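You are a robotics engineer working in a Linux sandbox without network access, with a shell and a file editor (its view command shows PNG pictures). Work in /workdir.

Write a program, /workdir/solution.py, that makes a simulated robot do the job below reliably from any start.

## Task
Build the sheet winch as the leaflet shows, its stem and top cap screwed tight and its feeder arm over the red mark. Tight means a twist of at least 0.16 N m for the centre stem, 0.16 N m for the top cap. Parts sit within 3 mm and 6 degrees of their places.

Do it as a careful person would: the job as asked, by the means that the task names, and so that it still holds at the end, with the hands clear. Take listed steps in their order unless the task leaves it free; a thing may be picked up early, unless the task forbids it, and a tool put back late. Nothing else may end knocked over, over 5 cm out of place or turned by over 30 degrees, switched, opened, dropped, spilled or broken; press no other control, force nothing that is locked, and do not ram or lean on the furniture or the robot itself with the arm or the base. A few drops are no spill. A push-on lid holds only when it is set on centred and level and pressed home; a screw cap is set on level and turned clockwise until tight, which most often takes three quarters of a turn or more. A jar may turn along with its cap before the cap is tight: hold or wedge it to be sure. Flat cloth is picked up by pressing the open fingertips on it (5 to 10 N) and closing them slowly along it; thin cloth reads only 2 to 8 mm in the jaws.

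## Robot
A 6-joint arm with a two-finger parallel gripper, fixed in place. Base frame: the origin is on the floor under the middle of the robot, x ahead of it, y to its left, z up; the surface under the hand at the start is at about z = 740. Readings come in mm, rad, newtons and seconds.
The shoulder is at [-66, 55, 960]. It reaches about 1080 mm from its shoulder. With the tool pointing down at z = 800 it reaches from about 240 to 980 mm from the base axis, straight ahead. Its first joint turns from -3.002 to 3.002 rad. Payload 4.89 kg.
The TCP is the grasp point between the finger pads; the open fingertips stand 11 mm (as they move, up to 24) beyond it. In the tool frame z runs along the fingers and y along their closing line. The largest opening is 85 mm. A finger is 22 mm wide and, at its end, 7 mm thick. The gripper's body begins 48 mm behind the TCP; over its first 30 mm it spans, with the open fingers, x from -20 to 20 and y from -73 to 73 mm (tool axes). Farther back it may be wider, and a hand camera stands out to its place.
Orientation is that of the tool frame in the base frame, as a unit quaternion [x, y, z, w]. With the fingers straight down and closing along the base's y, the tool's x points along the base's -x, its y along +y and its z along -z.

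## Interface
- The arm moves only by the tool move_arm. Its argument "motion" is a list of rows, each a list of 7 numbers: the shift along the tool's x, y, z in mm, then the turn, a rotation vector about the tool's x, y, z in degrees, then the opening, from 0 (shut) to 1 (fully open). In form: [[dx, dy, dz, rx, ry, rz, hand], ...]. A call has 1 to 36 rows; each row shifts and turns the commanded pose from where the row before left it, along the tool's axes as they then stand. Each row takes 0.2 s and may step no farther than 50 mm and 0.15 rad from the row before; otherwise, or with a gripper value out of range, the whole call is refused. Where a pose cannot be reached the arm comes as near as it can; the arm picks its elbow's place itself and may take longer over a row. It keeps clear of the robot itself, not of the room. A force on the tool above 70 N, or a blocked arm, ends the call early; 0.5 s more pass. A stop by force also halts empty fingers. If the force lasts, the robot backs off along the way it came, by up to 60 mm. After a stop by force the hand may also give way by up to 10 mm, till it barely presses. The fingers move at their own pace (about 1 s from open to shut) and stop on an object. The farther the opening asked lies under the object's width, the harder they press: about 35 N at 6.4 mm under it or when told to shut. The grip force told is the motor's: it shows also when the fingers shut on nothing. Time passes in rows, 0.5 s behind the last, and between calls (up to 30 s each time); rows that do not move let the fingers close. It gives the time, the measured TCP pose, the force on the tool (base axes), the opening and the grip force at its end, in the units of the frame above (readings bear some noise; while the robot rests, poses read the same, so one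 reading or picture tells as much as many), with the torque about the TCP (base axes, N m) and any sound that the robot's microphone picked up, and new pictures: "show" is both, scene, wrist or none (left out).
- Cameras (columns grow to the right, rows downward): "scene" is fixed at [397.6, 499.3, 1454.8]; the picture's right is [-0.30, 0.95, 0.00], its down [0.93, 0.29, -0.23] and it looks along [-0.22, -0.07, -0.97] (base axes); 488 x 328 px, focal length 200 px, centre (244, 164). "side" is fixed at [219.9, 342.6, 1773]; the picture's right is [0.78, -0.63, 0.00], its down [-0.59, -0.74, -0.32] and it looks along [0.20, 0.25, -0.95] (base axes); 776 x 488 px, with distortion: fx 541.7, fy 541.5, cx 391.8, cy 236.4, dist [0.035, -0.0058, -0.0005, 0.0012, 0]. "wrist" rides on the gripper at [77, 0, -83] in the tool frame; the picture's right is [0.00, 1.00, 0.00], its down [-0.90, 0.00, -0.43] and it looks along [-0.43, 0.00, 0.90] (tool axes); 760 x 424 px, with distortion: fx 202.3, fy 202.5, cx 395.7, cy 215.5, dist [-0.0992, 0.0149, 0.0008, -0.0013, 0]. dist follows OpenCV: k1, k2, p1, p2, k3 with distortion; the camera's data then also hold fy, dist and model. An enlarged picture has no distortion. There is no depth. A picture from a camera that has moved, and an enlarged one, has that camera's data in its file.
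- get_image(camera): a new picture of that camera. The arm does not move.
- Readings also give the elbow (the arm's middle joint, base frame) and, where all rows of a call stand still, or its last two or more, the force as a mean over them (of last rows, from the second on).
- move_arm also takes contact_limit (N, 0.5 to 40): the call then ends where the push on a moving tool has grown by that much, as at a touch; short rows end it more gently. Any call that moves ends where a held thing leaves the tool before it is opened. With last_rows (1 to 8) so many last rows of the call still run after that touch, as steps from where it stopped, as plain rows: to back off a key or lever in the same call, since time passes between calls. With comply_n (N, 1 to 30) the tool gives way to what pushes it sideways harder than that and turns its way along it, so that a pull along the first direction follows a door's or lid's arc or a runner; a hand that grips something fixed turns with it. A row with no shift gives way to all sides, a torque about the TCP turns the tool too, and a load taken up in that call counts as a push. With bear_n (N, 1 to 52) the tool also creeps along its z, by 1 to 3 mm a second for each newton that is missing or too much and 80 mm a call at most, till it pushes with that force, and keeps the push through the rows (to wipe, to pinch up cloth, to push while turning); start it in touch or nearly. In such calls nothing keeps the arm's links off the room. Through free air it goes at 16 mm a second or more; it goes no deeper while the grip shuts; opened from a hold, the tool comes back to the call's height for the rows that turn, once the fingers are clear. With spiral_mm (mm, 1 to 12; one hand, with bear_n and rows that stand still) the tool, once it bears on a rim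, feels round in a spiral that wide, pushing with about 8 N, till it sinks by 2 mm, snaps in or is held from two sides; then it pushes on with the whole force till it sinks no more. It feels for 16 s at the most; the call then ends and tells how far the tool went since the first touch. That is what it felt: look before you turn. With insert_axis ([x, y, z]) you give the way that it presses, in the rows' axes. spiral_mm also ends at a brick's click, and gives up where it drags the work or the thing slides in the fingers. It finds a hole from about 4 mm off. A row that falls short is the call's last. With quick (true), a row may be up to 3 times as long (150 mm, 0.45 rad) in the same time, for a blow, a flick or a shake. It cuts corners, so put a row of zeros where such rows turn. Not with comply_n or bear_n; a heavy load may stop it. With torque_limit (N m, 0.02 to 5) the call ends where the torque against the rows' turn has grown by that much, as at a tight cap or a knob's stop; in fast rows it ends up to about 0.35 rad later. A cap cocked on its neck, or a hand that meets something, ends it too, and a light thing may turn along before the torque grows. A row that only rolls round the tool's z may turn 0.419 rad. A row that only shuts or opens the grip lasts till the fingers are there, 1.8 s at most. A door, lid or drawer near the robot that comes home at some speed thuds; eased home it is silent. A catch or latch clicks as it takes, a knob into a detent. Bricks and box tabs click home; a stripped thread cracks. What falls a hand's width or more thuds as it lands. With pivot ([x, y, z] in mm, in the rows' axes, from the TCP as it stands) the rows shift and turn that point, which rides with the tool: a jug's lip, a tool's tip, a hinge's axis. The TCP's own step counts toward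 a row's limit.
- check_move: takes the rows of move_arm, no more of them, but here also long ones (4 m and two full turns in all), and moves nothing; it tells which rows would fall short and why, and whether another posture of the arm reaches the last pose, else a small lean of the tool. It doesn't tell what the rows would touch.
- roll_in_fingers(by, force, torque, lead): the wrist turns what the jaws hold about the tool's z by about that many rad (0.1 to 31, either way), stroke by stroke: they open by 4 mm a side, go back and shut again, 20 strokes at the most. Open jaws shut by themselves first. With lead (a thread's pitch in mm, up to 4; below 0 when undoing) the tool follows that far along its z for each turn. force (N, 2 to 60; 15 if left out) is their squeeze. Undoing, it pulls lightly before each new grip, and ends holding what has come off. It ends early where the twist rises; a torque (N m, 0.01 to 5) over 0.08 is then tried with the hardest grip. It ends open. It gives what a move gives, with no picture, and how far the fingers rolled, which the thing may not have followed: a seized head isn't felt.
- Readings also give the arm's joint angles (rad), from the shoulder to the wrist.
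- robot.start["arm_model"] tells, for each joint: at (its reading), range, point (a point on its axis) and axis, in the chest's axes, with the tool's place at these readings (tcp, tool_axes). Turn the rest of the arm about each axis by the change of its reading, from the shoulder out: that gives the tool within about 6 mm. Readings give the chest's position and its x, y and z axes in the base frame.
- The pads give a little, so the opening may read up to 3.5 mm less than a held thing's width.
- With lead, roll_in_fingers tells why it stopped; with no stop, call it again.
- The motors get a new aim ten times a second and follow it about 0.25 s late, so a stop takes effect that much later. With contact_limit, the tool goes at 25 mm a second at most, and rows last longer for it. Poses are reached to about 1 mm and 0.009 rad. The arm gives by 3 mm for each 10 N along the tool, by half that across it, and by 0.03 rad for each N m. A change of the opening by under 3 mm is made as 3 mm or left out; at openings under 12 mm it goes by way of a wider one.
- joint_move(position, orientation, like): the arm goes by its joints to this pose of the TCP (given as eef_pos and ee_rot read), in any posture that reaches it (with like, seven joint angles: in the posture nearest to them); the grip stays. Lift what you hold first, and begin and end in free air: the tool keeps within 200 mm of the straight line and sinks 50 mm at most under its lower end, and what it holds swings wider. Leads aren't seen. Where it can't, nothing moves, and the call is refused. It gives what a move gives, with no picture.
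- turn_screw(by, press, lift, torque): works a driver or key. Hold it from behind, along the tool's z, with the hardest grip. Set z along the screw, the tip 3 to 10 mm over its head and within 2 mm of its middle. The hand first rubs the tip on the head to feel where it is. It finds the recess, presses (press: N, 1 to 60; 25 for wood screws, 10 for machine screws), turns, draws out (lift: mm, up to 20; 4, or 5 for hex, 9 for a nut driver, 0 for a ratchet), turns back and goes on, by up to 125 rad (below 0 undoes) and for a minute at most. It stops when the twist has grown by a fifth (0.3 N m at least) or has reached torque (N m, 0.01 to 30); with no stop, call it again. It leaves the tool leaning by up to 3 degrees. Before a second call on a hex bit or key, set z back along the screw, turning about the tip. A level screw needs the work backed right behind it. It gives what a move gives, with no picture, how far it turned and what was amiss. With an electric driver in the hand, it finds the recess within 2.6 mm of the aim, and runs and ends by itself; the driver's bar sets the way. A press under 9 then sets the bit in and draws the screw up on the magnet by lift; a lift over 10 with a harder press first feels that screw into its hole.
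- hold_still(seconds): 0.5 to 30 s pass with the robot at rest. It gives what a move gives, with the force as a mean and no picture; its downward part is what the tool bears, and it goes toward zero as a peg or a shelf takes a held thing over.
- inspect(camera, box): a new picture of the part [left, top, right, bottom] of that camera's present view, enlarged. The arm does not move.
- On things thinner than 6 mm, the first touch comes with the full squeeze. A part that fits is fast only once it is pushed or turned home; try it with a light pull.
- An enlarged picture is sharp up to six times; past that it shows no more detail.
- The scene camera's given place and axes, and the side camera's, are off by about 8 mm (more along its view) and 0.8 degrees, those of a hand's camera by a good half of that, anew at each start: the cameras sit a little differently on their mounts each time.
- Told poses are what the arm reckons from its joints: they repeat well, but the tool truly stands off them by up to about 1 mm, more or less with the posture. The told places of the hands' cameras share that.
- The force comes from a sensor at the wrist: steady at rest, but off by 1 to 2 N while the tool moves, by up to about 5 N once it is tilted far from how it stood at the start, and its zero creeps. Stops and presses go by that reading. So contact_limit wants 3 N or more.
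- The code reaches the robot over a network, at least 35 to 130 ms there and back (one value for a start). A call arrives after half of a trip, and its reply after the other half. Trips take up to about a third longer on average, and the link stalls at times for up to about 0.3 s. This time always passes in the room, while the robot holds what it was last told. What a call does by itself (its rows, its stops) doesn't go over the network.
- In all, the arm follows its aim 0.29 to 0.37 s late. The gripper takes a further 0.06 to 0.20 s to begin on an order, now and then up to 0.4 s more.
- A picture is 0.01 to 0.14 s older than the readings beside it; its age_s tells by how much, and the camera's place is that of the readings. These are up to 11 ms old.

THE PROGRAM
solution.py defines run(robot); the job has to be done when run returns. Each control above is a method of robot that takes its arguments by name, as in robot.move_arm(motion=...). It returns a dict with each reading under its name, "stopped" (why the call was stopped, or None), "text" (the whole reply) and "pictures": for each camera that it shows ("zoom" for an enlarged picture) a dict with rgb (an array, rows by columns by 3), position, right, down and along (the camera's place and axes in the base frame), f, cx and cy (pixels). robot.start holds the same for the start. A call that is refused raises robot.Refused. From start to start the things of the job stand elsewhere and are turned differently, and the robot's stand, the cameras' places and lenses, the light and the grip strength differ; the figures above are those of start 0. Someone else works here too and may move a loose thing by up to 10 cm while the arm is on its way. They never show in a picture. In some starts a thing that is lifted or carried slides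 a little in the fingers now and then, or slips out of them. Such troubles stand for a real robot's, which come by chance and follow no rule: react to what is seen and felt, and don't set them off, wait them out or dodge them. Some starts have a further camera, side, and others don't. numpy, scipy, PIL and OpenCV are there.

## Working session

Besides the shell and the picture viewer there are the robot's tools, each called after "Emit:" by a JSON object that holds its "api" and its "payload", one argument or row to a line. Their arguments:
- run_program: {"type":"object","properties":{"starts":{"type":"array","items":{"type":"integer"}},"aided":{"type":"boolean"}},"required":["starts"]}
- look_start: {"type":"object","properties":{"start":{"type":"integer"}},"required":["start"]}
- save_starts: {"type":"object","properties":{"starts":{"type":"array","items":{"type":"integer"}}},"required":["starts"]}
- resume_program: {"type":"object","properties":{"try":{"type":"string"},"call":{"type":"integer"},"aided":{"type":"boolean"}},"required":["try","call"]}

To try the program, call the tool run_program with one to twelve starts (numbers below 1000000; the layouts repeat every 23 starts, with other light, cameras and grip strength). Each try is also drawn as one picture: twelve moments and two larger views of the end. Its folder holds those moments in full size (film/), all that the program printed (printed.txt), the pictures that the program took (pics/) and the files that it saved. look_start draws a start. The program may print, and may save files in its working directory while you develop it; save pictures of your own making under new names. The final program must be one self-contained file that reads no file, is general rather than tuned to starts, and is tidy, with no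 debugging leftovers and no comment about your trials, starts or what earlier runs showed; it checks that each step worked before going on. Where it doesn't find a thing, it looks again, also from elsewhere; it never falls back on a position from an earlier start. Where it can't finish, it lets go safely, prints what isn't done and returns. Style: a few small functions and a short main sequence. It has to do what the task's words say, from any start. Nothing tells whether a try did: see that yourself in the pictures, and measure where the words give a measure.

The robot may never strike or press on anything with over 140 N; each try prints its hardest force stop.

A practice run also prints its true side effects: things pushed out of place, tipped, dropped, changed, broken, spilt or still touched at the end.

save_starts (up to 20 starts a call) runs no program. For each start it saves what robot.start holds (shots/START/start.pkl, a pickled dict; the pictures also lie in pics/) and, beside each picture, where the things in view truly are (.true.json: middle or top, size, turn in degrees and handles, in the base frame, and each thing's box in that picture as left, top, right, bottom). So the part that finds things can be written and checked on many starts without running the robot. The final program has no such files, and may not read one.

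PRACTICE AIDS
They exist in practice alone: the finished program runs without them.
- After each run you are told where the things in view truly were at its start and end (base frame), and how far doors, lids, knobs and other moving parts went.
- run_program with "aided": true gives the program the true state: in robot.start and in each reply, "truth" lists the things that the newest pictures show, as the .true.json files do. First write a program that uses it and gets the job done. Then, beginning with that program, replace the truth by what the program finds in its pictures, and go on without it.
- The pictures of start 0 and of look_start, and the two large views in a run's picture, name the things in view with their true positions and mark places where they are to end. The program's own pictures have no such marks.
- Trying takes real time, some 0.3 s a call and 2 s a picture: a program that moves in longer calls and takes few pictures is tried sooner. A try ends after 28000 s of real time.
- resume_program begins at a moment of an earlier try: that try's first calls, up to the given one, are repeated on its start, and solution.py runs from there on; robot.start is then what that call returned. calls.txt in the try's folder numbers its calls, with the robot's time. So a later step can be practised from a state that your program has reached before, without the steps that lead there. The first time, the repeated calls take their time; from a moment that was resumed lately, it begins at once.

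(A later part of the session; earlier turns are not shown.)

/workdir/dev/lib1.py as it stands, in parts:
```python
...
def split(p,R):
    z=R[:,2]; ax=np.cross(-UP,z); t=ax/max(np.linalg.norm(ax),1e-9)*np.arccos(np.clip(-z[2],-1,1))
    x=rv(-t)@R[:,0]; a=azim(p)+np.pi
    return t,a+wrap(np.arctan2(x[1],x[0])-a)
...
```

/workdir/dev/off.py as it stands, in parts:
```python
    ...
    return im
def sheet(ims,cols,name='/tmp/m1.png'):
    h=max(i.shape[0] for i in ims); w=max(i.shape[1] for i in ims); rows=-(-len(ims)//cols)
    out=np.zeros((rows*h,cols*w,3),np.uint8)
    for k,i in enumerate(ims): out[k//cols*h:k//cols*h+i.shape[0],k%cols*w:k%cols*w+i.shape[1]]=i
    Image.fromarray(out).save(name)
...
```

Emit:
{"api": "run_program", "payload": {
  "starts": [35,36,37,38,39,40,41,42,43,44,51,55]
}}

```text
start 35: the program ran to its end; ended at 1242 s after 592 calls; force stops 0; side effects: none; picture: runs/038_start35/film.png
truly, at the start (base frame, mm): gear pin middle [583.0, 370.0, 754.0], turned 172.0 degrees; winch gear middle [468.0, 695.0, 747.0], turned 126.0 degrees; gear pin middle [200.0, 777.0, 754.0], turned 162.0 degrees; winch gear middle [272.0, 661.0, 747.0], turned 99.0 degrees; main shaft middle [300.0, 805.0, 807.0], turned -51.0 degrees; drum washer middle [296.0, 582.0, 756.0], turned -68.0 degrees; roller bearing middle [117.0, 821.0, 750.0], turned -178.0 degrees; roller bearing middle [179.0, 546.0, 750.0], turned 68.0 degrees; bearing spacer middle [176.0, 688.0, 746.0], turned -168.0 degrees; ribbed drum middle [747.0, 385.0, 795.0], turned -46.0 degrees; lower jaw middle [676.0, 191.0, 744.0], turned 174.0 degrees; stripper ring middle [821.0, 215.0, 743.0], turned 113.0 degrees; upper jaw middle [370.0, 381.0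, 745.0], turned -23.0 degrees; feeder arm middle [671.0, 546.0, 744.0], turned -156.0 degrees; centre stem middle [334.0, 918.0, 760.0], turned 89.0 degrees; top cap middle [584.0, 635.0, 749.0], turned -102.0 degrees
truly, at the end (base frame, mm): winch gear middle [425.0, 551.0, 769.0], turned -173.0 degrees; gear pin middle [424.0, 551.0, 767.0], turned 58.0 degrees; winch gear middle [466.0, 509.0, 769.0], turned 25.0 degrees; main shaft middle [445.0, 531.0, 837.0], turned -66.0 degrees; drum washer middle [445.0, 530.0, 790.0], turned -83.0 degrees; roller bearing middle [445.0, 530.0, 802.0], turned 141.0 degrees; roller bearing middle [445.0, 530.0, 834.0], turned 40.0 degrees; bearing spacer middle [446.0, 531.0, 818.0], turned 165.0 degrees; ribbed drum middle [445.0, 530.0, 818.0], turned -31.0 degrees; lower jaw middle [445.0, 529.0, 854.0], turned -142.0 degrees; stripper ring middle [446.0, 530.0, 861.0], turned 143.0 degrees; upper jaw middle [446.0, 530.0, 869.0], turned -23.0 degrees; feeder arm middle [439.0, 524.0, 867.0], turned -45.0 degrees; centre stem middle [445.0, 530.0, 825.0], turned 6.0 degrees; top cap middle [445.0, 530.0, 892.0], turned -92.0 degrees; washer rest middle [296.0, 582.0, 747.0], turned -68.0 degrees
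Trying again: the centre stem has to be taken another way.
Trying again: the arm was stopped on its way.
Trying again: the centre stem has to be taken another way.
Trying again: the arm was stopped on its way.
Trying again: the arm was stopped on its way.
The winch is built.

start 36: the program ran to its end; ended at 1342 s after 574 calls; force stops 0; side effects: none; picture: runs/038_start36/film.png
truly, at the start (base frame, mm): gear pin middle [449.0, 133.0, 754.0], turned 91.0 degrees; winch gear middle [446.0, -127.0, 747.0], turned -3.0 degrees; gear pin middle [710.0, -5.0, 754.0], turned -80.0 degrees; winch gear middle [545.0, 365.0, 747.0], turned -41.0 degrees; main shaft middle [662.0, 181.0, 807.0], turned -81.0 degrees; drum washer middle [580.0, 66.0, 756.0], turned -92.0 degrees; roller bearing middle [899.0, 194.0, 750.0], turned -160.0 degrees; roller bearing middle [800.0, 348.0, 750.0], turned 19.0 degrees; bearing spacer middle [408.0, -51.0, 746.0], turned 84.0 degrees; ribbed drum middle [836.0, -411.0, 795.0], turned -38.0 degrees; lower jaw middle [480.0, -378.0, 744.0], turned 83.0 degrees; stripper ring middle [377.0, -523.0, 743.0], turned -22.0 degrees; upper jaw middle [648.0, -416.0, 745.0], turned -137.0 degrees; feeder arm middle [376.0, -162.0, 744.0], turned -111.0 degrees; centre stem middle [573.0, 283.0, 760.0], turned 114.0 degrees; top cap middle [702.0, -176.0, 749.0], turned -157.0 degrees
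truly, at the end (base frame, mm): gear pin middle [590.0, -119.0, 766.0], turned 1.0 degrees; winch gear middle [590.0, -60.0, 769.0], turned -32.0 degrees; gear pin middle [590.0, -60.0, 766.0], turned -155.0 degrees; winch gear middle [589.0, -119.0, 769.0], turned -131.0 degrees; main shaft middle [590.0, -89.0, 837.0], turned -110.0 degrees; drum washer middle [590.0, -91.0, 790.0], turned -110.0 degrees; roller bearing middle [590.0, -90.0, 802.0], turned 172.0 degrees; roller bearing middle [590.0, -90.0, 834.0], turned -26.0 degrees; bearing spacer middle [590.0, -90.0, 818.0], turned 102.0 degrees; ribbed drum middle [590.0, -89.0, 818.0], turned -22.0 degrees; lower jaw middle [589.0, -90.0, 854.0], turned 113.0 degrees; stripper ring middle [590.0, -90.0, 861.0], turned 23.0 degrees; upper jaw middle [590.0, -90.0, 869.0], turned -121.0 degrees; feeder arm middle [580.0, -90.0, 867.0], turned -89.0 degrees; centre stem middle [590.0, -90.0, 825.0], turned -73.0 degrees; top cap middle [590.0, -90.0, 892.0], turned -150.0 degrees
The winch is built.

start 37: the program ran to its end; ended at 1149 s after 557 calls; force stops 0; side effects: none; picture: runs/038_start37/film.png
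truly, at the start (base frame, mm): gear pin middle [359.0, 811.0, 754.0], turned 11.0 degrees; winch gear middle [454.0, 662.0, 747.0], turned 19.0 degrees; gear pin middle [345.0, 849.0, 754.0], turned -107.0 degrees; winch gear middle [324.0, 596.0, 747.0], turned 154.0 degrees; main shaft middle [318.0, 752.0, 807.0], turned -59.0 degrees; drum washer middle [232.0, 609.0, 756.0], turned -45.0 degrees; roller bearing middle [135.0, 680.0, 750.0], turned 49.0 degrees; roller bearing middle [253.0, 526.0, 750.0], turned 16.0 degrees; bearing spacer middle [172.0, 872.0, 746.0], turned 133.0 degrees; ribbed drum middle [791.0, 372.0, 795.0], turned 92.0 degrees; lower jaw middle [483.0, 327.0, 744.0], turned -73.0 degrees; stripper ring middle [708.0, 245.0, 743.0], turned -120.0 degrees; upper jaw middle [513.0, 186.0, 745.0], turned -117.0 degrees; feeder arm middle [717.0, 140.0, 744.0], turned -28.0 degrees; centre stem middle [264.0, 905.0, 759.0], turned 80.0 degrees; top cap middle [558.0, 572.0, 749.0], turned -4.0 degrees
truly, at the end (base frame, mm): gear pin middle [431.0, 474.0, 766.0], turned 41.0 degrees; winch gear middle [431.0, 474.0, 769.0], turned -57.0 degrees; gear pin middle [389.0, 516.0, 766.0], turned 178.0 degrees; winch gear middle [389.0, 515.0, 769.0], turned 80.0 degrees; main shaft middle [410.0, 496.0, 837.0], turned -75.0 degrees; drum washer middle [410.0, 495.0, 790.0], turned -64.0 degrees; roller bearing middle [410.0, 495.0, 802.0], turned 18.0 degrees; roller bearing middle [410.0, 495.0, 834.0], turned 0.0 degrees; bearing spacer middle [410.0, 494.0, 818.0], turned 100.0 degrees; ribbed drum middle [409.0, 495.0, 818.0], turned 120.0 degrees; lower jaw middle [410.0, 495.0, 854.0], turned -61.0 degrees; stripper ring middle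 [410.0, 495.0, 861.0], turned -90.0 degrees; upper jaw middle [409.0, 494.0, 869.0], turned -89.0 degrees; feeder arm middle [403.0, 488.0, 867.0], turned -45.0 degrees; centre stem middle [410.0, 495.0, 825.0], turned 168.0 degrees; top cap middle [410.0, 495.0, 892.0], turned 10.0 degrees
Trying again: the centre stem has to be taken another way.
The winch is built.

start 38: the program ran to its end; ended at 1220 s after 565 calls; force stops 0; side effects: none; picture: runs/038_start38/film.png
truly, at the start (base frame, mm): gear pin middle [521.0, 575.0, 754.0], turned 83.0 degrees; winch gear middle [97.0, 770.0, 747.0], turned 169.0 degrees; gear pin middle [340.0, 623.0, 754.0], turned 31.0 degrees; winch gear middle [290.0, 929.0, 747.0], turned -103.0 degrees; main shaft middle [370.0, 760.0, 807.0], turned -66.0 degrees; drum washer middle [267.0, 629.0, 756.0], turned -27.0 degrees; roller bearing middle [88.0, 585.0, 750.0], turned -70.0 degrees; roller bearing middle [426.0, 838.0, 750.0], turned 16.0 degrees; bearing spacer middle [33.0, 723.0, 746.0], turned -119.0 degrees; ribbed drum middle [736.0, 324.0, 795.0], turned 49.0 degrees; lower jaw middle [524.0, 340.0, 744.0], turned 90.0 degrees; stripper ring middle [656.0, 210.0, 743.0], turned -147.0 degrees; upper jaw middle [309.0, 318.0, 745.0], turned 55.0 degrees; feeder arm middle [650.0, 79.0, 744.0], turned 62.0 degrees; centre stem middle [6.0, 769.0, 764.0], turned 53.0 degrees; top cap middle [576.0, 530.0, 749.0], turned -154.0 degrees
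truly, at the end (base frame, mm): gear pin middle [389.0, 516.0, 766.0], turned 8.0 degrees; winch gear middle [431.0, 474.0, 769.0], turned -162.0 degrees; gear pin middle [431.0, 474.0, 766.0], turned -63.0 degrees; winch gear middle [389.0, 515.0, 769.0], turned 153.0 degrees; main shaft middle [411.0, 494.0, 837.0], turned -82.0 degrees; drum washer middle [411.0, 495.0, 790.0], turned -39.0 degrees; roller bearing middle [410.0, 495.0, 802.0], turned -103.0 degrees; roller bearing middle [410.0, 494.0, 834.0], turned -1.0 degrees; bearing spacer middle [410.0, 494.0, 818.0], turned -152.0 degrees; ribbed drum middle [410.0, 494.0, 818.0], turned 77.0 degrees; lower jaw middle [410.0, 495.0, 854.0], turned 117.0 degrees; stripper ring middle [410.0, 495.0, 861.0], turned -118.0 degrees; upper jaw middle [410.0, 494.0, 869.0], turned 66.0 degrees; feeder arm middle [403.0, 488.0, 867.0], turned -46.0 degrees; centre stem middle [410.0, 495.0, 825.0], turned 110.0 degrees; top cap middle [410.0, 495.0, 892.0], turned -139.0 degrees
Trying again: the arm was stopped on its way.
Trying again: the upper jaw is not where it was.
The winch is built.

start 39: the program ran to its end; ended at 1269 s after 619 calls; force stops 0; side effects: none; picture: runs/038_start39/film.png
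truly, at the start (base frame, mm): gear pin middle [944.0, 112.0, 754.0], turned -132.0 degrees; winch gear middle [597.0, 135.0, 747.0], turned -29.0 degrees; gear pin middle [545.0, 287.0, 754.0], turned -60.0 degrees; winch gear middle [1001.0, 432.0, 747.0], turned 7.0 degrees; main shaft middle [808.0, 415.0, 807.0], turned -95.0 degrees; drum washer middle [717.0, 289.0, 756.0], turned -80.0 degrees; roller bearing middle [883.0, 225.0, 750.0], turned -116.0 degrees; roller bearing middle [628.0, 524.0, 750.0], turned -125.0 degrees; bearing spacer middle [661.0, 377.0, 746.0], turned -157.0 degrees; ribbed drum middle [935.0, -180.0, 795.0], turned -88.0 degrees; lower jaw middle [791.0, -150.0, 744.0], turned 20.0 degrees; stripper ring middle [896.0, 13.0, 743.0], turned -103.0 degrees; upper jaw middle [744.0, 0.0, 745.0], turned -132.0 degrees; feeder arm middle [619.0, -132.0, 744.0], turned -30.0 degrees; centre stem middle [851.0, 489.0, 765.0], turned -96.0 degrees; top cap middle [494.0, 64.0, 749.0], turned -128.0 degrees
truly, at the end (base frame, mm): gear pin middle [740.0, 189.0, 766.0], turned -41.0 degrees; winch gear middle [741.0, 189.0, 769.0], turned 31.0 degrees; gear pin middle [740.0, 131.0, 766.0], turned 162.0 degrees; winch gear middle [741.0, 131.0, 769.0], turned 37.0 degrees; main shaft middle [740.0, 160.0, 837.0], turned -107.0 degrees; drum washer middle [739.0, 160.0, 790.0], turned -95.0 degrees; roller bearing middle [740.0, 160.0, 834.0], turned -114.0 degrees; roller bearing middle [740.0, 160.0, 802.0], turned -157.0 degrees; bearing spacer middle [740.0, 160.0, 818.0], turned -157.0 degrees; ribbed drum middle [740.0, 160.0, 818.0], turned -58.0 degrees; lower jaw middle [739.0, 160.0, 854.0], turned 45.0 degrees; stripper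 ring middle [739.0, 160.0, 861.0], turned -88.0 degrees; upper jaw middle [740.0, 159.0, 869.0], turned -119.0 degrees; feeder arm middle [730.0, 159.0, 867.0], turned -89.0 degrees; centre stem middle [740.0, 160.0, 825.0], turned -80.0 degrees; top cap middle [740.0, 160.0, 892.0], turned -101.0 degrees
Trying again: the arm was stopped on its way.
Trying again: the fingers did not get hold of the centre stem.
Trying again: the centre stem has to be taken another way.
The winch is built.

start 40: the program ran to its end; ended at 1114 s after 551 calls; force stops 0; side effects: none; picture: runs/038_start40/film.png
truly, at the start (base frame, mm): gear pin middle [545.0, 371.0, 754.0], turned 169.0 degrees; winch gear middle [479.0, 934.0, 747.0], turned -171.0 degrees; gear pin middle [347.0, 711.0, 754.0], turned 112.0 degrees; winch gear middle [408.0, 665.0, 747.0], turned 111.0 degrees; main shaft middle [417.0, 767.0, 807.0], turned -34.0 degrees; drum washer middle [337.0, 624.0, 756.0], turned -58.0 degrees; roller bearing middle [333.0, 961.0, 750.0], turned -138.0 degrees; roller bearing middle [513.0, 844.0, 750.0], turned 35.0 degrees; bearing spacer middle [293.0, 687.0, 746.0], turned 106.0 degrees; ribbed drum middle [866.0, 370.0, 795.0], turned 179.0 degrees; lower jaw middle [362.0, 468.0, 744.0], turned 13.0 degrees; stripper ring middle [726.0, 611.0, 743.0], turned 91.0 degrees; upper jaw middle [660.0, 330.0, 745.0], turned 170.0 degrees; feeder arm middle [711.0, 249.0, 744.0], turned 136.0 degrees; centre stem middle [226.0, 713.0, 760.0], turned -14.0 degrees; top cap middle [584.0, 690.0, 749.0], turned 127.0 degrees
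truly, at the end (base frame, mm): gear pin middle [496.0, 551.0, 766.0], turned 109.0 degrees; winch gear middle [537.0, 508.0, 769.0], turned 99.0 degrees; gear pin middle [537.0, 509.0, 766.0], turned 5.0 degrees; winch gear middle [496.0, 551.0, 769.0], turned 36.0 degrees; main shaft middle [516.0, 531.0, 837.0], turned -49.0 degrees; drum washer middle [516.0, 530.0, 790.0], turned -75.0 degrees; roller bearing middle [516.0, 530.0, 834.0], turned -169.0 degrees; roller bearing middle [516.0, 530.0, 802.0], turned 17.0 degrees; bearing spacer middle [516.0, 530.0, 818.0], turned 91.0 degrees; ribbed drum middle [516.0, 529.0, 818.0], turned -154.0 degrees; lower jaw middle [515.0, 529.0, 854.0], turned 10.0 degrees; stripper ring middle [516.0, 529.0, 861.0], turned 90.0 degrees; upper jaw middle [516.0, 529.0, 869.0], turned -176.0 degrees; feeder arm middle [509.0, 524.0, 867.0], turned -45.0 degrees; centre stem middle [516.0, 530.0, 825.0], turned -126.0 degrees; top cap middle [516.0, 530.0, 892.0], turned 135.0 degrees
Trying again: the gear is not where it was.
The winch is built.

start 41: the program ran to its end; ended at 2415 s after 1340 calls; force stops 0; side effects: sheet stripper on the floor; picture: runs/038_start41/film.png
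truly, at the start (base frame, mm): gear pin middle [318.0, 502.0, 754.0], turned 19.0 degrees; winch gear middle [429.0, 478.0, 747.0], turned 46.0 degrees; gear pin middle [241.0, 557.0, 754.0], turned -108.0 degrees; winch gear middle [329.0, 942.0, 747.0], turned 141.0 degrees; main shaft middle [272.0, 813.0, 807.0], turned -43.0 degrees; drum washer middle [251.0, 729.0, 756.0], turned -37.0 degrees; roller bearing middle [78.0, 737.0, 750.0], turned 153.0 degrees; roller bearing middle [137.0, 694.0, 750.0], turned -103.0 degrees; bearing spacer middle [181.0, 606.0, 746.0], turned 37.0 degrees; ribbed drum middle [831.0, 518.0, 795.0], turned -175.0 degrees; lower jaw middle [499.0, 361.0, 744.0], turned -165.0 degrees; stripper ring middle [623.0, 196.0, 743.0], turned 123.0 degrees; upper jaw middle [569.0, 289.0, 745.0], turned 43.0 degrees; feeder arm middle [499.0, 731.0, 744.0], turned -150.0 degrees; centre stem middle [10.0, 791.0, 760.0], turned -171.0 degrees; top cap middle [388.0, 379.0, 749.0], turned 28.0 degrees
truly, at the end (base frame, mm): gear pin middle [354.0, 622.0, 766.0], turned 94.0 degrees; winch gear middle [396.0, 581.0, 769.0], turned 120.0 degrees; gear pin middle [396.0, 580.0, 766.0], turned -33.0 degrees; winch gear middle [354.0, 622.0, 769.0], turned 80.0 degrees; main shaft middle [374.0, 601.0, 837.0], turned -56.0 degrees; drum washer middle [375.0, 601.0, 790.0], turned -52.0 degrees; roller bearing middle [374.0, 601.0, 802.0], turned 137.0 degrees; roller bearing middle [375.0, 602.0, 834.0], turned -119.0 degrees; bearing spacer middle [374.0, 601.0, 818.0], turned 17.0 degrees; ribbed drum middle [375.0, 602.0, 818.0], turned -143.0 degrees; lower jaw middle [374.0, 602.0, 854.0], turned -137.0 degrees; stripper ring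 middle [684.0, -575.0, 26.0], turned -73.0 degrees; upper jaw middle [569.0, 289.0, 745.0], turned 43.0 degrees; feeder arm middle [499.0, 731.0, 744.0], turned -150.0 degrees; centre stem middle [375.0, 601.0, 825.0], turned 141.0 degrees; top cap middle [388.0, 379.0, 749.0], turned 28.0 degrees
Trying again: the centre stem has to be taken another way.
Trying again: the bearing is not where it was.
Trying again: the arm was stopped on its way.
Trying again: the arm was stopped on its way.
Trying again: the stripper ring was not found.
Trying again: the stripper ring was not found.
Trying again: the stripper ring was not found.
Trying again: the stripper ring was not found.
Trying again: the stripper ring was not found.
Trying again: the stripper ring was not found.
Trying again: the stripper ring was not found.
Trying again: the stripper ring was not found.
Trying again: the stripper ring was not found.
Trying again: the stripper ring was not found.
Trying again: the stripper ring was not found.
Stopped: the stripper ring could not be fitted. Not done: fit the stripper ring, fit the upper jaw, fit the feeder arm, fit the top cap, aim the feeder arm.

start 42: the program ran to its end; ended at 1306 s after 713 calls; force stops 0; side effects: none; picture: runs/038_start42/film.png
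truly, at the start (base frame, mm): gear pin middle [433.0, 459.0, 754.0], turned 52.0 degrees; winch gear middle [22.0, 899.0, 747.0], turned 48.0 degrees; gear pin middle [462.0, 560.0, 754.0], turned 19.0 degrees; winch gear middle [303.0, 855.0, 747.0], turned 44.0 degrees; main shaft middle [205.0, 762.0, 807.0], turned -40.0 degrees; drum washer middle [175.0, 596.0, 756.0], turned -38.0 degrees; roller bearing middle [391.0, 646.0, 750.0], turned -63.0 degrees; roller bearing middle [2.0, 807.0, 750.0], turned -78.0 degrees; bearing spacer middle [10.0, 554.0, 746.0], turned 26.0 degrees; ribbed drum middle [668.0, 355.0, 795.0], turned 55.0 degrees; lower jaw middle [235.0, 311.0, 744.0], turned 113.0 degrees; stripper ring middle [448.0, 391.0, 743.0], turned -22.0 degrees; upper jaw middle [398.0, 170.0, 745.0], turned 154.0 degrees; feeder arm middle [569.0, 274.0, 744.0], turned 49.0 degrees; centre stem middle [150.0, 685.0, 760.0], turned 114.0 degrees; top cap middle [476.0, 623.0, 749.0], turned 130.0 degrees
truly, at the end (base frame, mm): gear pin middle [324.0, 509.0, 766.0], turned 142.0 degrees; winch gear middle [324.0, 509.0, 769.0], turned 78.0 degrees; gear pin middle [283.0, 551.0, 766.0], turned 109.0 degrees; winch gear middle [283.0, 551.0, 769.0], turned 88.0 degrees; main shaft middle [304.0, 531.0, 837.0], turned -55.0 degrees; drum washer middle [304.0, 530.0, 790.0], turned -53.0 degrees; roller bearing middle [304.0, 530.0, 802.0], turned -61.0 degrees; roller bearing middle [304.0, 530.0, 834.0], turned -108.0 degrees; bearing spacer middle [304.0, 530.0, 818.0], turned -3.0 degrees; ribbed drum middle [304.0, 530.0, 818.0], turned 86.0 degrees; lower jaw middle [303.0, 530.0, 854.0], turned 128.0 degrees; stripper ring middle [303.0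, 530.0, 861.0], turned -8.0 degrees; upper jaw middle [304.0, 529.0, 869.0], turned -161.0 degrees; feeder arm middle [297.0, 524.0, 867.0], turned -45.0 degrees; centre stem middle [304.0, 530.0, 825.0], turned -84.0 degrees; top cap middle [304.0, 530.0, 892.0], turned 157.0 degrees
The winch is built.

start 43: the program ran to its end; ended at 1126 s after 531 calls; force stops 0; side effects: none; picture: runs/038_start43/film.png
truly, at the start (base frame, mm): gear pin middle [260.0, 804.0, 754.0], turned -144.0 degrees; winch gear middle [276.0, 748.0, 747.0], turned -96.0 degrees; gear pin middle [473.0, 941.0, 754.0], turned -6.0 degrees; winch gear middle [550.0, 646.0, 747.0], turned 107.0 degrees; main shaft middle [399.0, 846.0, 807.0], turned -39.0 degrees; drum washer middle [330.0, 631.0, 756.0], turned -60.0 degrees; roller bearing middle [396.0, 719.0, 750.0], turned 112.0 degrees; roller bearing middle [231.0, 582.0, 750.0], turned 52.0 degrees; bearing spacer middle [620.0, 626.0, 746.0], turned -151.0 degrees; ribbed drum middle [857.0, 499.0, 795.0], turned -102.0 degrees; lower jaw middle [520.0, 411.0, 744.0], turned -61.0 degrees; stripper ring middle [846.0, 234.0, 743.0], turned 134.0 degrees; upper jaw middle [537.0, 223.0, 745.0], turned -157.0 degrees; feeder arm middle [402.0, 359.0, 744.0], turned -30.0 degrees; centre stem middle [151.0, 762.0, 760.0], turned 136.0 degrees; top cap middle [365.0, 474.0, 749.0], turned 83.0 degrees
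truly, at the end (base frame, mm): gear pin middle [460.0, 586.0, 766.0], turned -84.0 degrees; winch gear middle [502.0, 545.0, 769.0], turned 175.0 degrees; gear pin middle [502.0, 545.0, 766.0], turned 38.0 degrees; winch gear middle [460.0, 586.0, 769.0], turned 47.0 degrees; main shaft middle [481.0, 566.0, 837.0], turned -54.0 degrees; drum washer middle [481.0, 565.0, 790.0], turned -74.0 degrees; roller bearing middle [481.0, 566.0, 834.0], turned 97.0 degrees; roller bearing middle [481.0, 566.0, 802.0], turned 37.0 degrees; bearing spacer middle [481.0, 566.0, 818.0], turned -149.0 degrees; ribbed drum middle [481.0, 566.0, 818.0], turned -88.0 degrees; lower jaw middle [481.0, 566.0, 854.0], turned -48.0 degrees; stripper ring middle [481.0, 566.0, 861.0], turned 163.0 degrees; upper jaw middle [481.0, 566.0, 869.0], turned -128.0 degrees; feeder arm middle [473.0, 558.0, 867.0], turned -44.0 degrees; centre stem middle [481.0, 566.0, 825.0], turned -6.0 degrees; top cap middle [481.0, 566.0, 892.0], turned 94.0 degrees
The winch is built.

start 44: the program ran to its end; ended at 1516 s after 750 calls; force stops 0; side effects: none; picture: runs/038_start44/film.png
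truly, at the start (base frame, mm): gear pin middle [218.0, 618.0, 754.0], turned 104.0 degrees; winch gear middle [488.0, 569.0, 747.0], turned -115.0 degrees; gear pin middle [292.0, 765.0, 754.0], turned 83.0 degrees; winch gear middle [116.0, 581.0, 747.0], turned -69.0 degrees; main shaft middle [250.0, 725.0, 807.0], turned -46.0 degrees; drum washer middle [166.0, 450.0, 756.0], turned -21.0 degrees; roller bearing middle [302.0, 572.0, 750.0], turned -136.0 degrees; roller bearing middle [13.0, 563.0, 750.0], turned 105.0 degrees; bearing spacer middle [259.0, 900.0, 746.0], turned -124.0 degrees; ribbed drum middle [798.0, 396.0, 795.0], turned 44.0 degrees; lower jaw middle [326.0, 186.0, 744.0], turned 16.0 degrees; stripper ring middle [656.0, 160.0, 743.0], turned -78.0 degrees; upper jaw middle [262.0, 300.0, 745.0], turned -102.0 degrees; feeder arm middle [561.0, 525.0, 744.0], turned -101.0 degrees; centre stem middle [70.0, 785.0, 760.0], turned -174.0 degrees; top cap middle [567.0, 192.0, 749.0], turned -70.0 degrees
truly, at the end (base frame, mm): gear pin middle [396.0, 439.0, 767.0], turned 0.0 degrees; winch gear middle [354.0, 480.0, 769.0], turned -175.0 degrees; gear pin middle [354.0, 480.0, 766.0], turned 38.0 degrees; winch gear middle [396.0, 439.0, 769.0], turned -159.0 degrees; main shaft middle [375.0, 459.0, 837.0], turned -75.0 degrees; drum washer middle [374.0, 459.0, 790.0], turned -38.0 degrees; roller bearing middle [375.0, 460.0, 802.0], turned -152.0 degrees; roller bearing middle [375.0, 460.0, 834.0], turned 57.0 degrees; bearing spacer middle [375.0, 459.0, 818.0], turned -156.0 degrees; ribbed drum middle [375.0, 460.0, 818.0], turned 68.0 degrees; lower jaw middle [374.0, 460.0, 854.0], turned 46.0 degrees; stripper ring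 middle [375.0, 459.0, 861.0], turned -34.0 degrees; upper jaw middle [375.0, 459.0, 869.0], turned -88.0 degrees; feeder arm middle [368.0, 452.0, 867.0], turned -45.0 degrees; centre stem middle [375.0, 460.0, 825.0], turned 148.0 degrees; top cap middle [375.0, 460.0, 892.0], turned -29.0 degrees
Trying again: the centre stem has to be taken another way.
Trying again: the fingers did not get hold of the lower jaw.
Trying again: the fingers did not get hold of the lower jaw.
Trying again: the fingers did not get hold of the lower jaw.
Trying again: the fingers did not get hold of the lower jaw.
Trying again: the fingers did not get hold of the lower jaw.
Trying again: the fingers did not get hold of the lower jaw.
Trying again: the fingers did not get hold of the lower jaw.
Trying again: the fingers did not get hold of the lower jaw.
Trying again: the fingers did not get hold of the lower jaw.
Trying again: the fingers did not get hold of the lower jaw.
Trying again: the fingers did not get hold of the lower jaw.
The winch is built.

start 51: the program ran to its end; ended at 1284 s after 591 calls; force stops 0; side effects: none; picture: runs/038_start51/film.png
truly, at the start (base frame, mm): gear pin middle [455.0, 597.0, 754.0], turned -99.0 degrees; winch gear middle [208.0, 983.0, 747.0], turned 121.0 degrees; gear pin middle [265.0, 777.0, 754.0], turned -93.0 degrees; winch gear middle [5.0, 869.0, 747.0], turned 134.0 degrees; main shaft middle [252.0, 890.0, 807.0], turned -50.0 degrees; drum washer middle [232.0, 703.0, 756.0], turned -42.0 degrees; roller bearing middle [45.0, 790.0, 750.0], turned -41.0 degrees; roller bearing middle [81.0, 515.0, 750.0], turned -52.0 degrees; bearing spacer middle [110.0, 664.0, 746.0], turned 155.0 degrees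; ribbed drum middle [629.0, 455.0, 795.0], turned 111.0 degrees; lower jaw middle [398.0, 293.0, 744.0], turned -2.0 degrees; stripper ring middle [538.0, 233.0, 743.0], turned -6.0 degrees; upper jaw middle [263.0, 419.0, 745.0], turned 28.0 degrees; feeder arm middle [518.0, 389.0, 744.0], turned -59.0 degrees; centre stem middle [13.0, 953.0, 760.0], turned -130.0 degrees; top cap middle [436.0, 689.0, 749.0], turned -66.0 degrees
truly, at the end (base frame, mm): gear pin middle [325.0, 580.0, 766.0], turned -9.0 degrees; winch gear middle [284.0, 622.0, 769.0], turned 61.0 degrees; gear pin middle [284.0, 622.0, 766.0], turned -18.0 degrees; winch gear middle [325.0, 580.0, 769.0], turned 164.0 degrees; main shaft middle [304.0, 602.0, 837.0], turned -64.0 degrees; drum washer middle [304.0, 601.0, 790.0], turned -60.0 degrees; roller bearing middle [304.0, 601.0, 802.0], turned -83.0 degrees; roller bearing middle [304.0, 601.0, 834.0], turned -66.0 degrees; bearing spacer middle [303.0, 601.0, 818.0], turned 139.0 degrees; ribbed drum middle [303.0, 601.0, 818.0], turned 141.0 degrees; lower jaw middle [304.0, 601.0, 854.0], turned 26.0 degrees; stripper ring middle [304.0, 601.0, 861.0], turned 39.0 degrees; upper jaw middle [304.0, 601.0, 869.0], turned 43.0 degrees; feeder arm middle [297.0, 593.0, 867.0], turned -45.0 degrees; centre stem middle [304.0, 601.0, 825.0], turned 143.0 degrees; top cap middle [304.0, 601.0, 892.0], turned -63.0 degrees
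Trying again: the bearing is not where it was.
The winch is built.

start 55: the program ran to its end; ended at 1230 s after 590 calls; force stops 0; side effects: none; picture: runs/038_start55/film.png
truly, at the start (base frame, mm): gear pin middle [672.0, 548.0, 754.0], turned 113.0 degrees; winch gear middle [634.0, 401.0, 747.0], turned -109.0 degrees; gear pin middle [741.0, 206.0, 754.0], turned 7.0 degrees; winch gear middle [582.0, 496.0, 747.0], turned -170.0 degrees; main shaft middle [715.0, 367.0, 807.0], turned -82.0 degrees; drum washer middle [535.0, 262.0, 756.0], turned -71.0 degrees; roller bearing middle [750.0, 574.0, 750.0], turned 54.0 degrees; roller bearing middle [616.0, 330.0, 750.0], turned -165.0 degrees; bearing spacer middle [433.0, 59.0, 746.0], turned 118.0 degrees; ribbed drum middle [818.0, -253.0, 795.0], turned 115.0 degrees; lower jaw middle [556.0, -87.0, 744.0], turned 50.0 degrees; stripper ring middle [574.0, -233.0, 743.0], turned -99.0 degrees; upper jaw middle [399.0, -283.0, 745.0], turned -17.0 degrees; feeder arm middle [649.0, 47.0, 748.0], turned 97.0 degrees; centre stem middle [580.0, 421.0, 760.0], turned -69.0 degrees; top cap middle [459.0, -20.0, 749.0], turned 52.0 degrees
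truly, at the end (base frame, mm): gear pin middle [590.0, 81.0, 767.0], turned -2.0 degrees; winch gear middle [591.0, 81.0, 769.0], turned -132.0 degrees; gear pin middle [590.0, 140.0, 766.0], turned 81.0 degrees; winch gear middle [590.0, 140.0, 769.0], turned 101.0 degrees; main shaft middle [590.0, 110.0, 837.0], turned -98.0 degrees; drum washer middle [590.0, 110.0, 790.0], turned -88.0 degrees; roller bearing middle [590.0, 110.0, 834.0], turned 24.0 degrees; roller bearing middle [590.0, 110.0, 802.0], turned 177.0 degrees; bearing spacer middle [590.0, 110.0, 818.0], turned 133.0 degrees; ribbed drum middle [590.0, 110.0, 818.0], turned 143.0 degrees; lower jaw middle [590.0, 110.0, 854.0], turned 79.0 degrees; stripper ring middle [590.0, 110.0, 861.0], turned -70.0 degrees; upper jaw middle [590.0, 110.0, 869.0], turned 43.0 degrees; feeder arm middle [580.0, 110.0, 867.0], turned -92.0 degrees; centre stem middle [590.0, 110.0, 825.0], turned -148.0 degrees; top cap middle [590.0, 110.0, 892.0], turned 77.0 degrees
The winch is built.
```

```bash
cd /workdir && ls runs/038_start44 && ls runs/038_start44/pics | wc -l && sed -n 1,3p runs/038_start44/calls.txt | cut -c1-250 && ls runs/038_start44/pics | sed -n 1,6p; ls runs/038_start44/film
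```

```text
calls.txt
film
film.png
pics
printed.txt
solution.py
426
1 1.1 s move_arm
2 3.1 s move_arm
3 3.2 s inspect
000_scene.json
000_scene.png
000_side.json
000_side.png
000_wrist.json
000_wrist.png
00_0s.png
01_40s.png
02_106s.png
03_167s.png
04_217s.png
05_317s.png
06_449s.png
07_633s.png
08_783s.png
09_1074s.png
10_1256s.png
11_1516s.png
```

View /workdir/runs/038_start35/film.png

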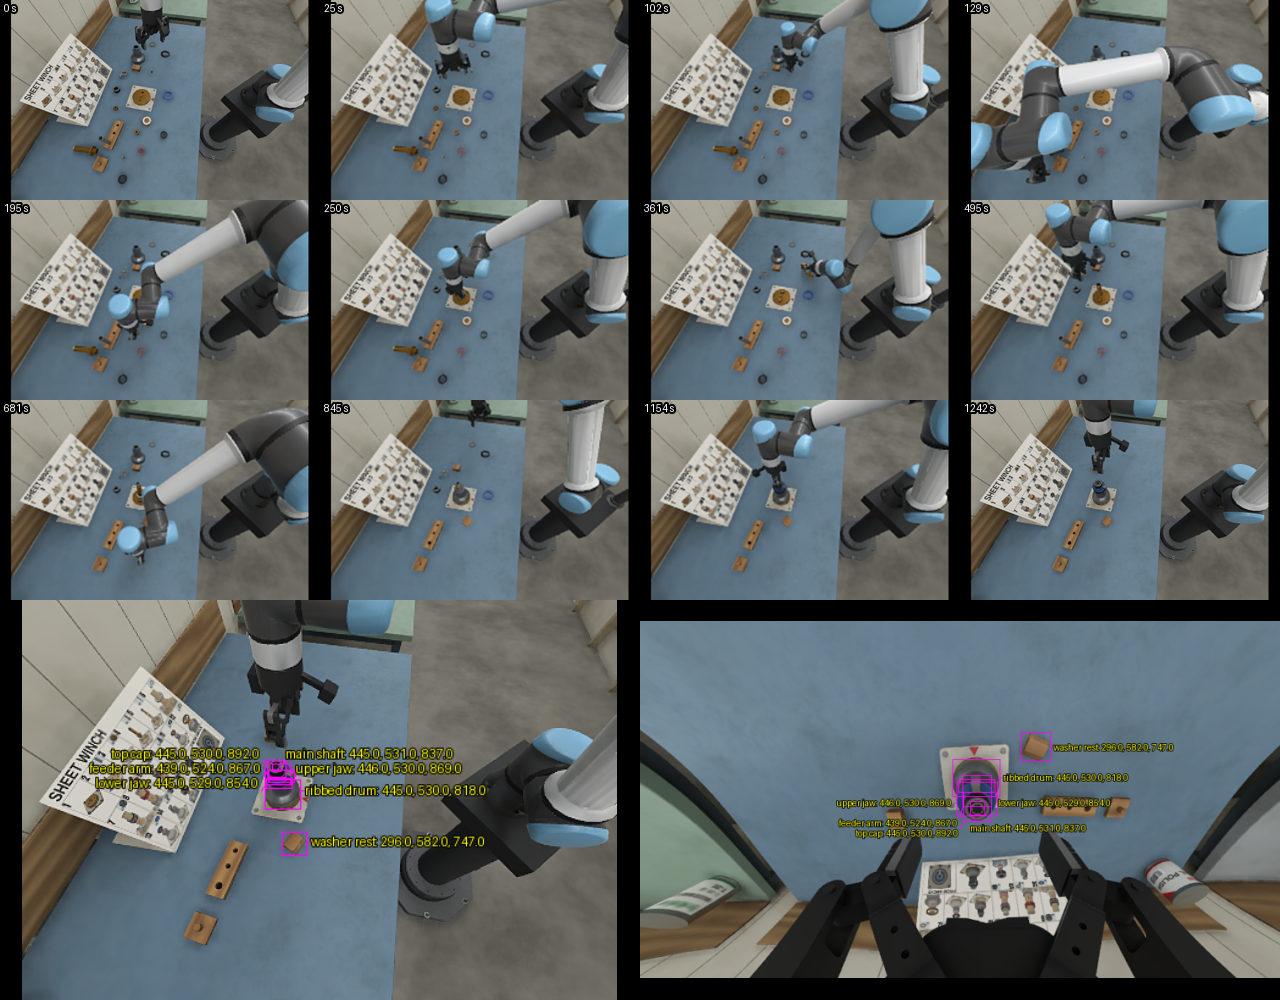

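```bash
cd /workdir && cat > dev/sheet.py <<'EOF'
"""usage: sheet.py run t0 t1 every cols scale -> /tmp/m1.png (zoom pictures of a clean run between robot times)"""
import sys,glob,cv2,numpy as np,json,re
run,t0,t1,every,cols,scale=sys.argv[1],float(sys.argv[2]),float(sys.argv[3]),int(sys.argv[4]),int(sys.argv[5]),float(sys.argv[6])
calls=[l.split() for l in open(f'runs/{run}/calls.txt')]
T=[(int(c[0]),float(c[1])) for c in calls if c[3].startswith('inspect')]
Z=sorted(glob.glob(f'runs/{run}/pics/*zoom*.png'))
print(len(T),len(Z),Z[:2])
ims=[]
for (n,t),z in list((a,b) for a,b in zip(T,Z) if t0<=a[1]<=t1)[::every]:
    im=cv2.resize(cv2.imread(z),None,fx=scale,fy=scale,interpolation=cv2.INTER_AREA); cv2.putText(im,f'{n} {t:.0f}s',(4,16),0,0.5,(0,255,255),1); ims.append(im)
h,w=ims[0].shape[:2]; ims=[cv2.resize(i,(w,h)) for i in ims]
while len(ims)%cols: ims.append(np.zeros_like(ims[0]))
cv2.imwrite('/tmp/m1.png',np.vstack([np.hstack(ims[i:i+cols]) for i in range(0,len(ims),cols)]))
EOF
python3 dev/sheet.py 038_start35 560 800 3 4 0.42; cp /tmp/m1.png /tmp/m2.png; python3 dev/sheet.py 038_start44 800 1200 3 4 0.42
```

```text
177 177 ['runs/038_start35/pics/003_zoom.png', 'runs/038_start35/pics/005_zoom.png']
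210 210 ['runs/038_start44/pics/003_zoom.png', 'runs/038_start44/pics/005_zoom.png']
```

View /tmp/m2.png

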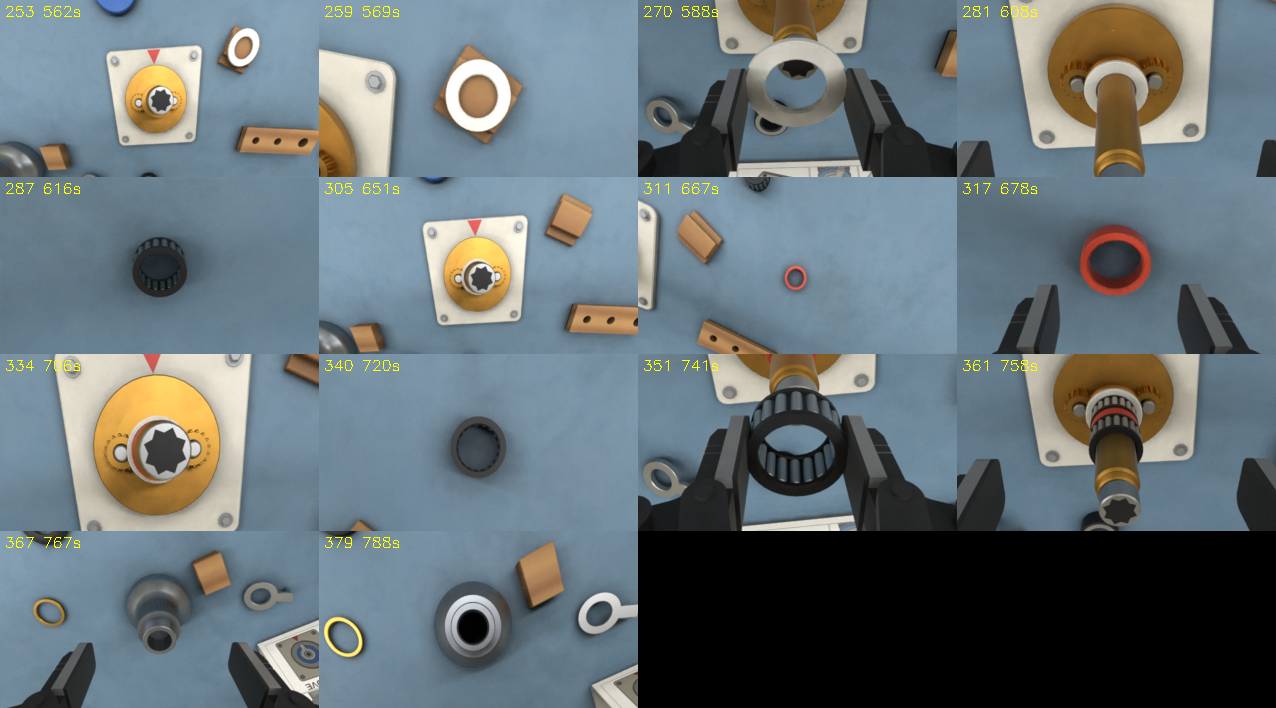

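View /tmp/m1.png

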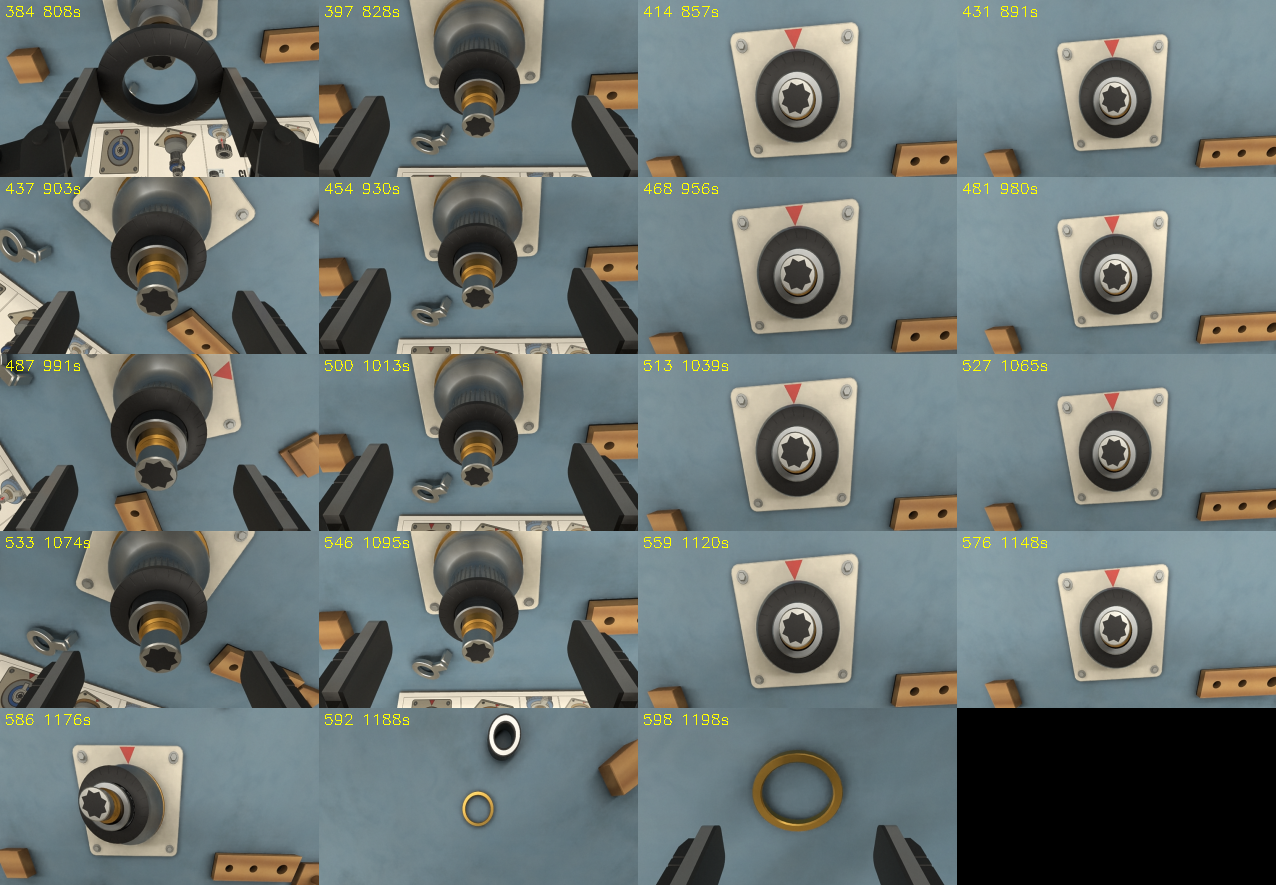

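```bash
cd /workdir && cat runs/038_start44/pics/394_zoom.json 2>/dev/null | head -c 900; ls runs/038_start44/pics | sed -n '/^38[0-9]/,/^41[0-9]/p' | grep png | tr '\n' ' '; cat dev/off.py
```

```text
381_zoom.png 383_zoom.png 385_zoom.png 393_zoom.png 401_zoom.png 403_zoom.png 405_zoom.png 408_zoom.png import sys, glob, pickle, json, time
for f in sorted(glob.glob('/workdir/src/[a-y]_*.py')): exec(compile(open(f).read(), f, 'exec'))
np.set_printoptions(suppress=True,precision=2,linewidth=220)
from PIL import Image
def overlay(view, items, crop=None, scale=1):
    im=np.clip(view.rgb,0,255).astype(np.uint8).copy()
    im=cv2.resize(im,None,fx=scale,fy=scale,interpolation=cv2.INTER_CUBIC)
    for shape,frame in items:
        for e in view.project(carry(frame,shape.edges(frame,view.eye)[0]).mean(1)):
            cv2.circle(im,tuple(np.int32(((e+.5)*scale-.5)*16)),10,(0,255,0),-1,cv2.LINE_AA,4)
    if crop is not None:
        c=((view.project(np.array([crop[0]]))[0]+.5)*scale).astype(int); r=int(crop[1]*scale*view.focal/np.linalg.norm(view.eye-crop[0]))
        im=cv2.getRectSubPix(im,(2*r,2*r),tuple(map(float,c))); im=cv2.resize(im,(crop[2],crop[2]),interpolation=cv2.INTER_AREA)
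    return im
def sheet(ims,cols,name='/tmp/m1.png'):
    h=max(i.shape[0] for i in ims); w=max(i.shape[1] for i in ims); rows=-(-len(ims)//cols)
    out=np.zeros((rows*h,cols*w,3),np.uint8)
    for k,i in enumerate(ims): out[k//cols*h:k//cols*h+i.shape[0],k%cols*w:k%cols*w+i.shape[1]]=i
    Image.fromarray(out).save(name)
def label(im,t):
    im=np.ascontiguousarray(im); cv2.putText(im,t,(3,14),0,.45,(0,0,0),3); cv2.putText(im,t,(3,14),0,.45,(255,255,0),1); return im
def truths(n):
    T={}
    for f in glob.glob(f'/workdir/shots/{n}/pics/*.true.json'):
        for t in json.load(open(f))['things']: T[(t['name'],tuple(t['centre']))]=t
    return list(T.values())
def mkview(pic,tool,mount):
    p=dict(pic); p['rgb']=cv2.imdecode(p['rgb'],1); return View(p,mount,tool)
def load(n,tags=None):
    L=pickle.load(open(f'/workdir/data/s{n}.pkl','rb')); D={}; mount=np.zeros(6)
    try: mount[:]=pickle.load(open(f'/workdir/data/cal{n}.pkl','rb'))[1]
    except Exception: pass
    for tag,pic,tool,extra in L:
        if pic is None: D[tag]=extra
        elif tags is None or tag in tags:
            v=mkview(pic,tool,mount); v.extra=extra; v.target=carry(D['frame'],np.array([[*extra,-15.]]))[0] if tag=='survey' else np.array(extra['centre'],float) if tag=='part' else D['frame'][:3,3] if 'frame' in D else None; D.setdefault(tag,[]).append(v)
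    D['mount']=mount
    return D

NAME={'gear pin':PIN,'winch gear':GEAR,'centre stem':STEM,'main shaft':SHAFT,'drum washer':WASHER,'roller bearing':BEARING,'bearing spacer':SPACER,'ribbed drum':DRUM,'lower jaw':LOWER_JAW,'stripper ring':STRIPPER,'upper jaw':UPPER_JAW,'feeder arm':FEEDER,'top cap':CAP}
def tmid(kind,F): return carry(F,np.array([[10.3,0,-7]]))[0] if kind is FEEDER else kind.middle(F)
def bench_of(n):
    D=load(n,['survey','cal']); B=pickle.load(open(f'/workdir/data/cal{n}.pkl','rb'))[0]
    white=np.median(np.concatenate([v.colours(carry(B,circle(70,-15))[None])[0] for v in D['cal'][:3]]),0)
    return Bench(B,white),D
BY={k.name:k for k in NAME.values()}
def runlog(name):
    L=pickle.load(open(glob.glob(f'/workdir/runs/{name}/log.pkl')[0],'rb'))
    return L
def vw(e):
    p=dict(e['pic']); p['rgb']=cv2.imdecode(p['rgb'],1)[...,::-1]; return View(p,e['mount'],e['tool'],e['target'])
def runbench(L):
    B,w=[e['bench'] for e in L if 'bench' in e][0]; return Bench(B,w)
def bench_at(L,i):
    b=runbench(L); b.outline,b.leaflet,b.blocks=[e['fixed'] for e in L if 'fixed' in e][0]
    for p,(F,f) in zip(b.parts,L[i]['state']): p.frame,p.fitted=F,f
    return b
```

```bash
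cd /workdir && cat runs/038_start44/pics/393_zoom.json | tr -d ' \n' | head -c 900; echo; sed -n 384,412p runs/038_start44/calls.txt | tr '\n' ';'
```

```text
{"position":[325.3,403.0,1115.9],"right":[-0.7614,0.6483,-0.0014],"down":[0.5847,0.6876,0.4303],"along":[0.2799,0.3268,-0.9027],"f":440.6,"cx":374.6,"cy":171.6,"age_s":0.041}
384 808.2 s inspect;385 809.8 s move_arm;386 810.9 s move_arm;387 812.1 s move_arm;388 813.2 s move_arm;389 814.3 s move_arm;390 819.3 s move_arm;391 820.5 s move_arm;392 823.0 s move_arm;393 823.1 s inspect;394 825.4 s move_arm;395 825.5 s inspect;396 827.9 s move_arm;397 828.0 s inspect;398 834.4 s move_arm;399 834.5 s inspect;400 835.8 s move_arm;401 836.9 s move_arm;402 838.0 s move_arm;403 839.2 s move_arm;404 840.3 s move_arm;405 842.6 s move_arm;406 844.8 s move_arm;407 847.1 s move_arm;408 848.0 s move_arm;409 850.1 s move_arm;410 852.4 s move_arm;411 854.9 s move_arm;412 855.0 s inspect;
```

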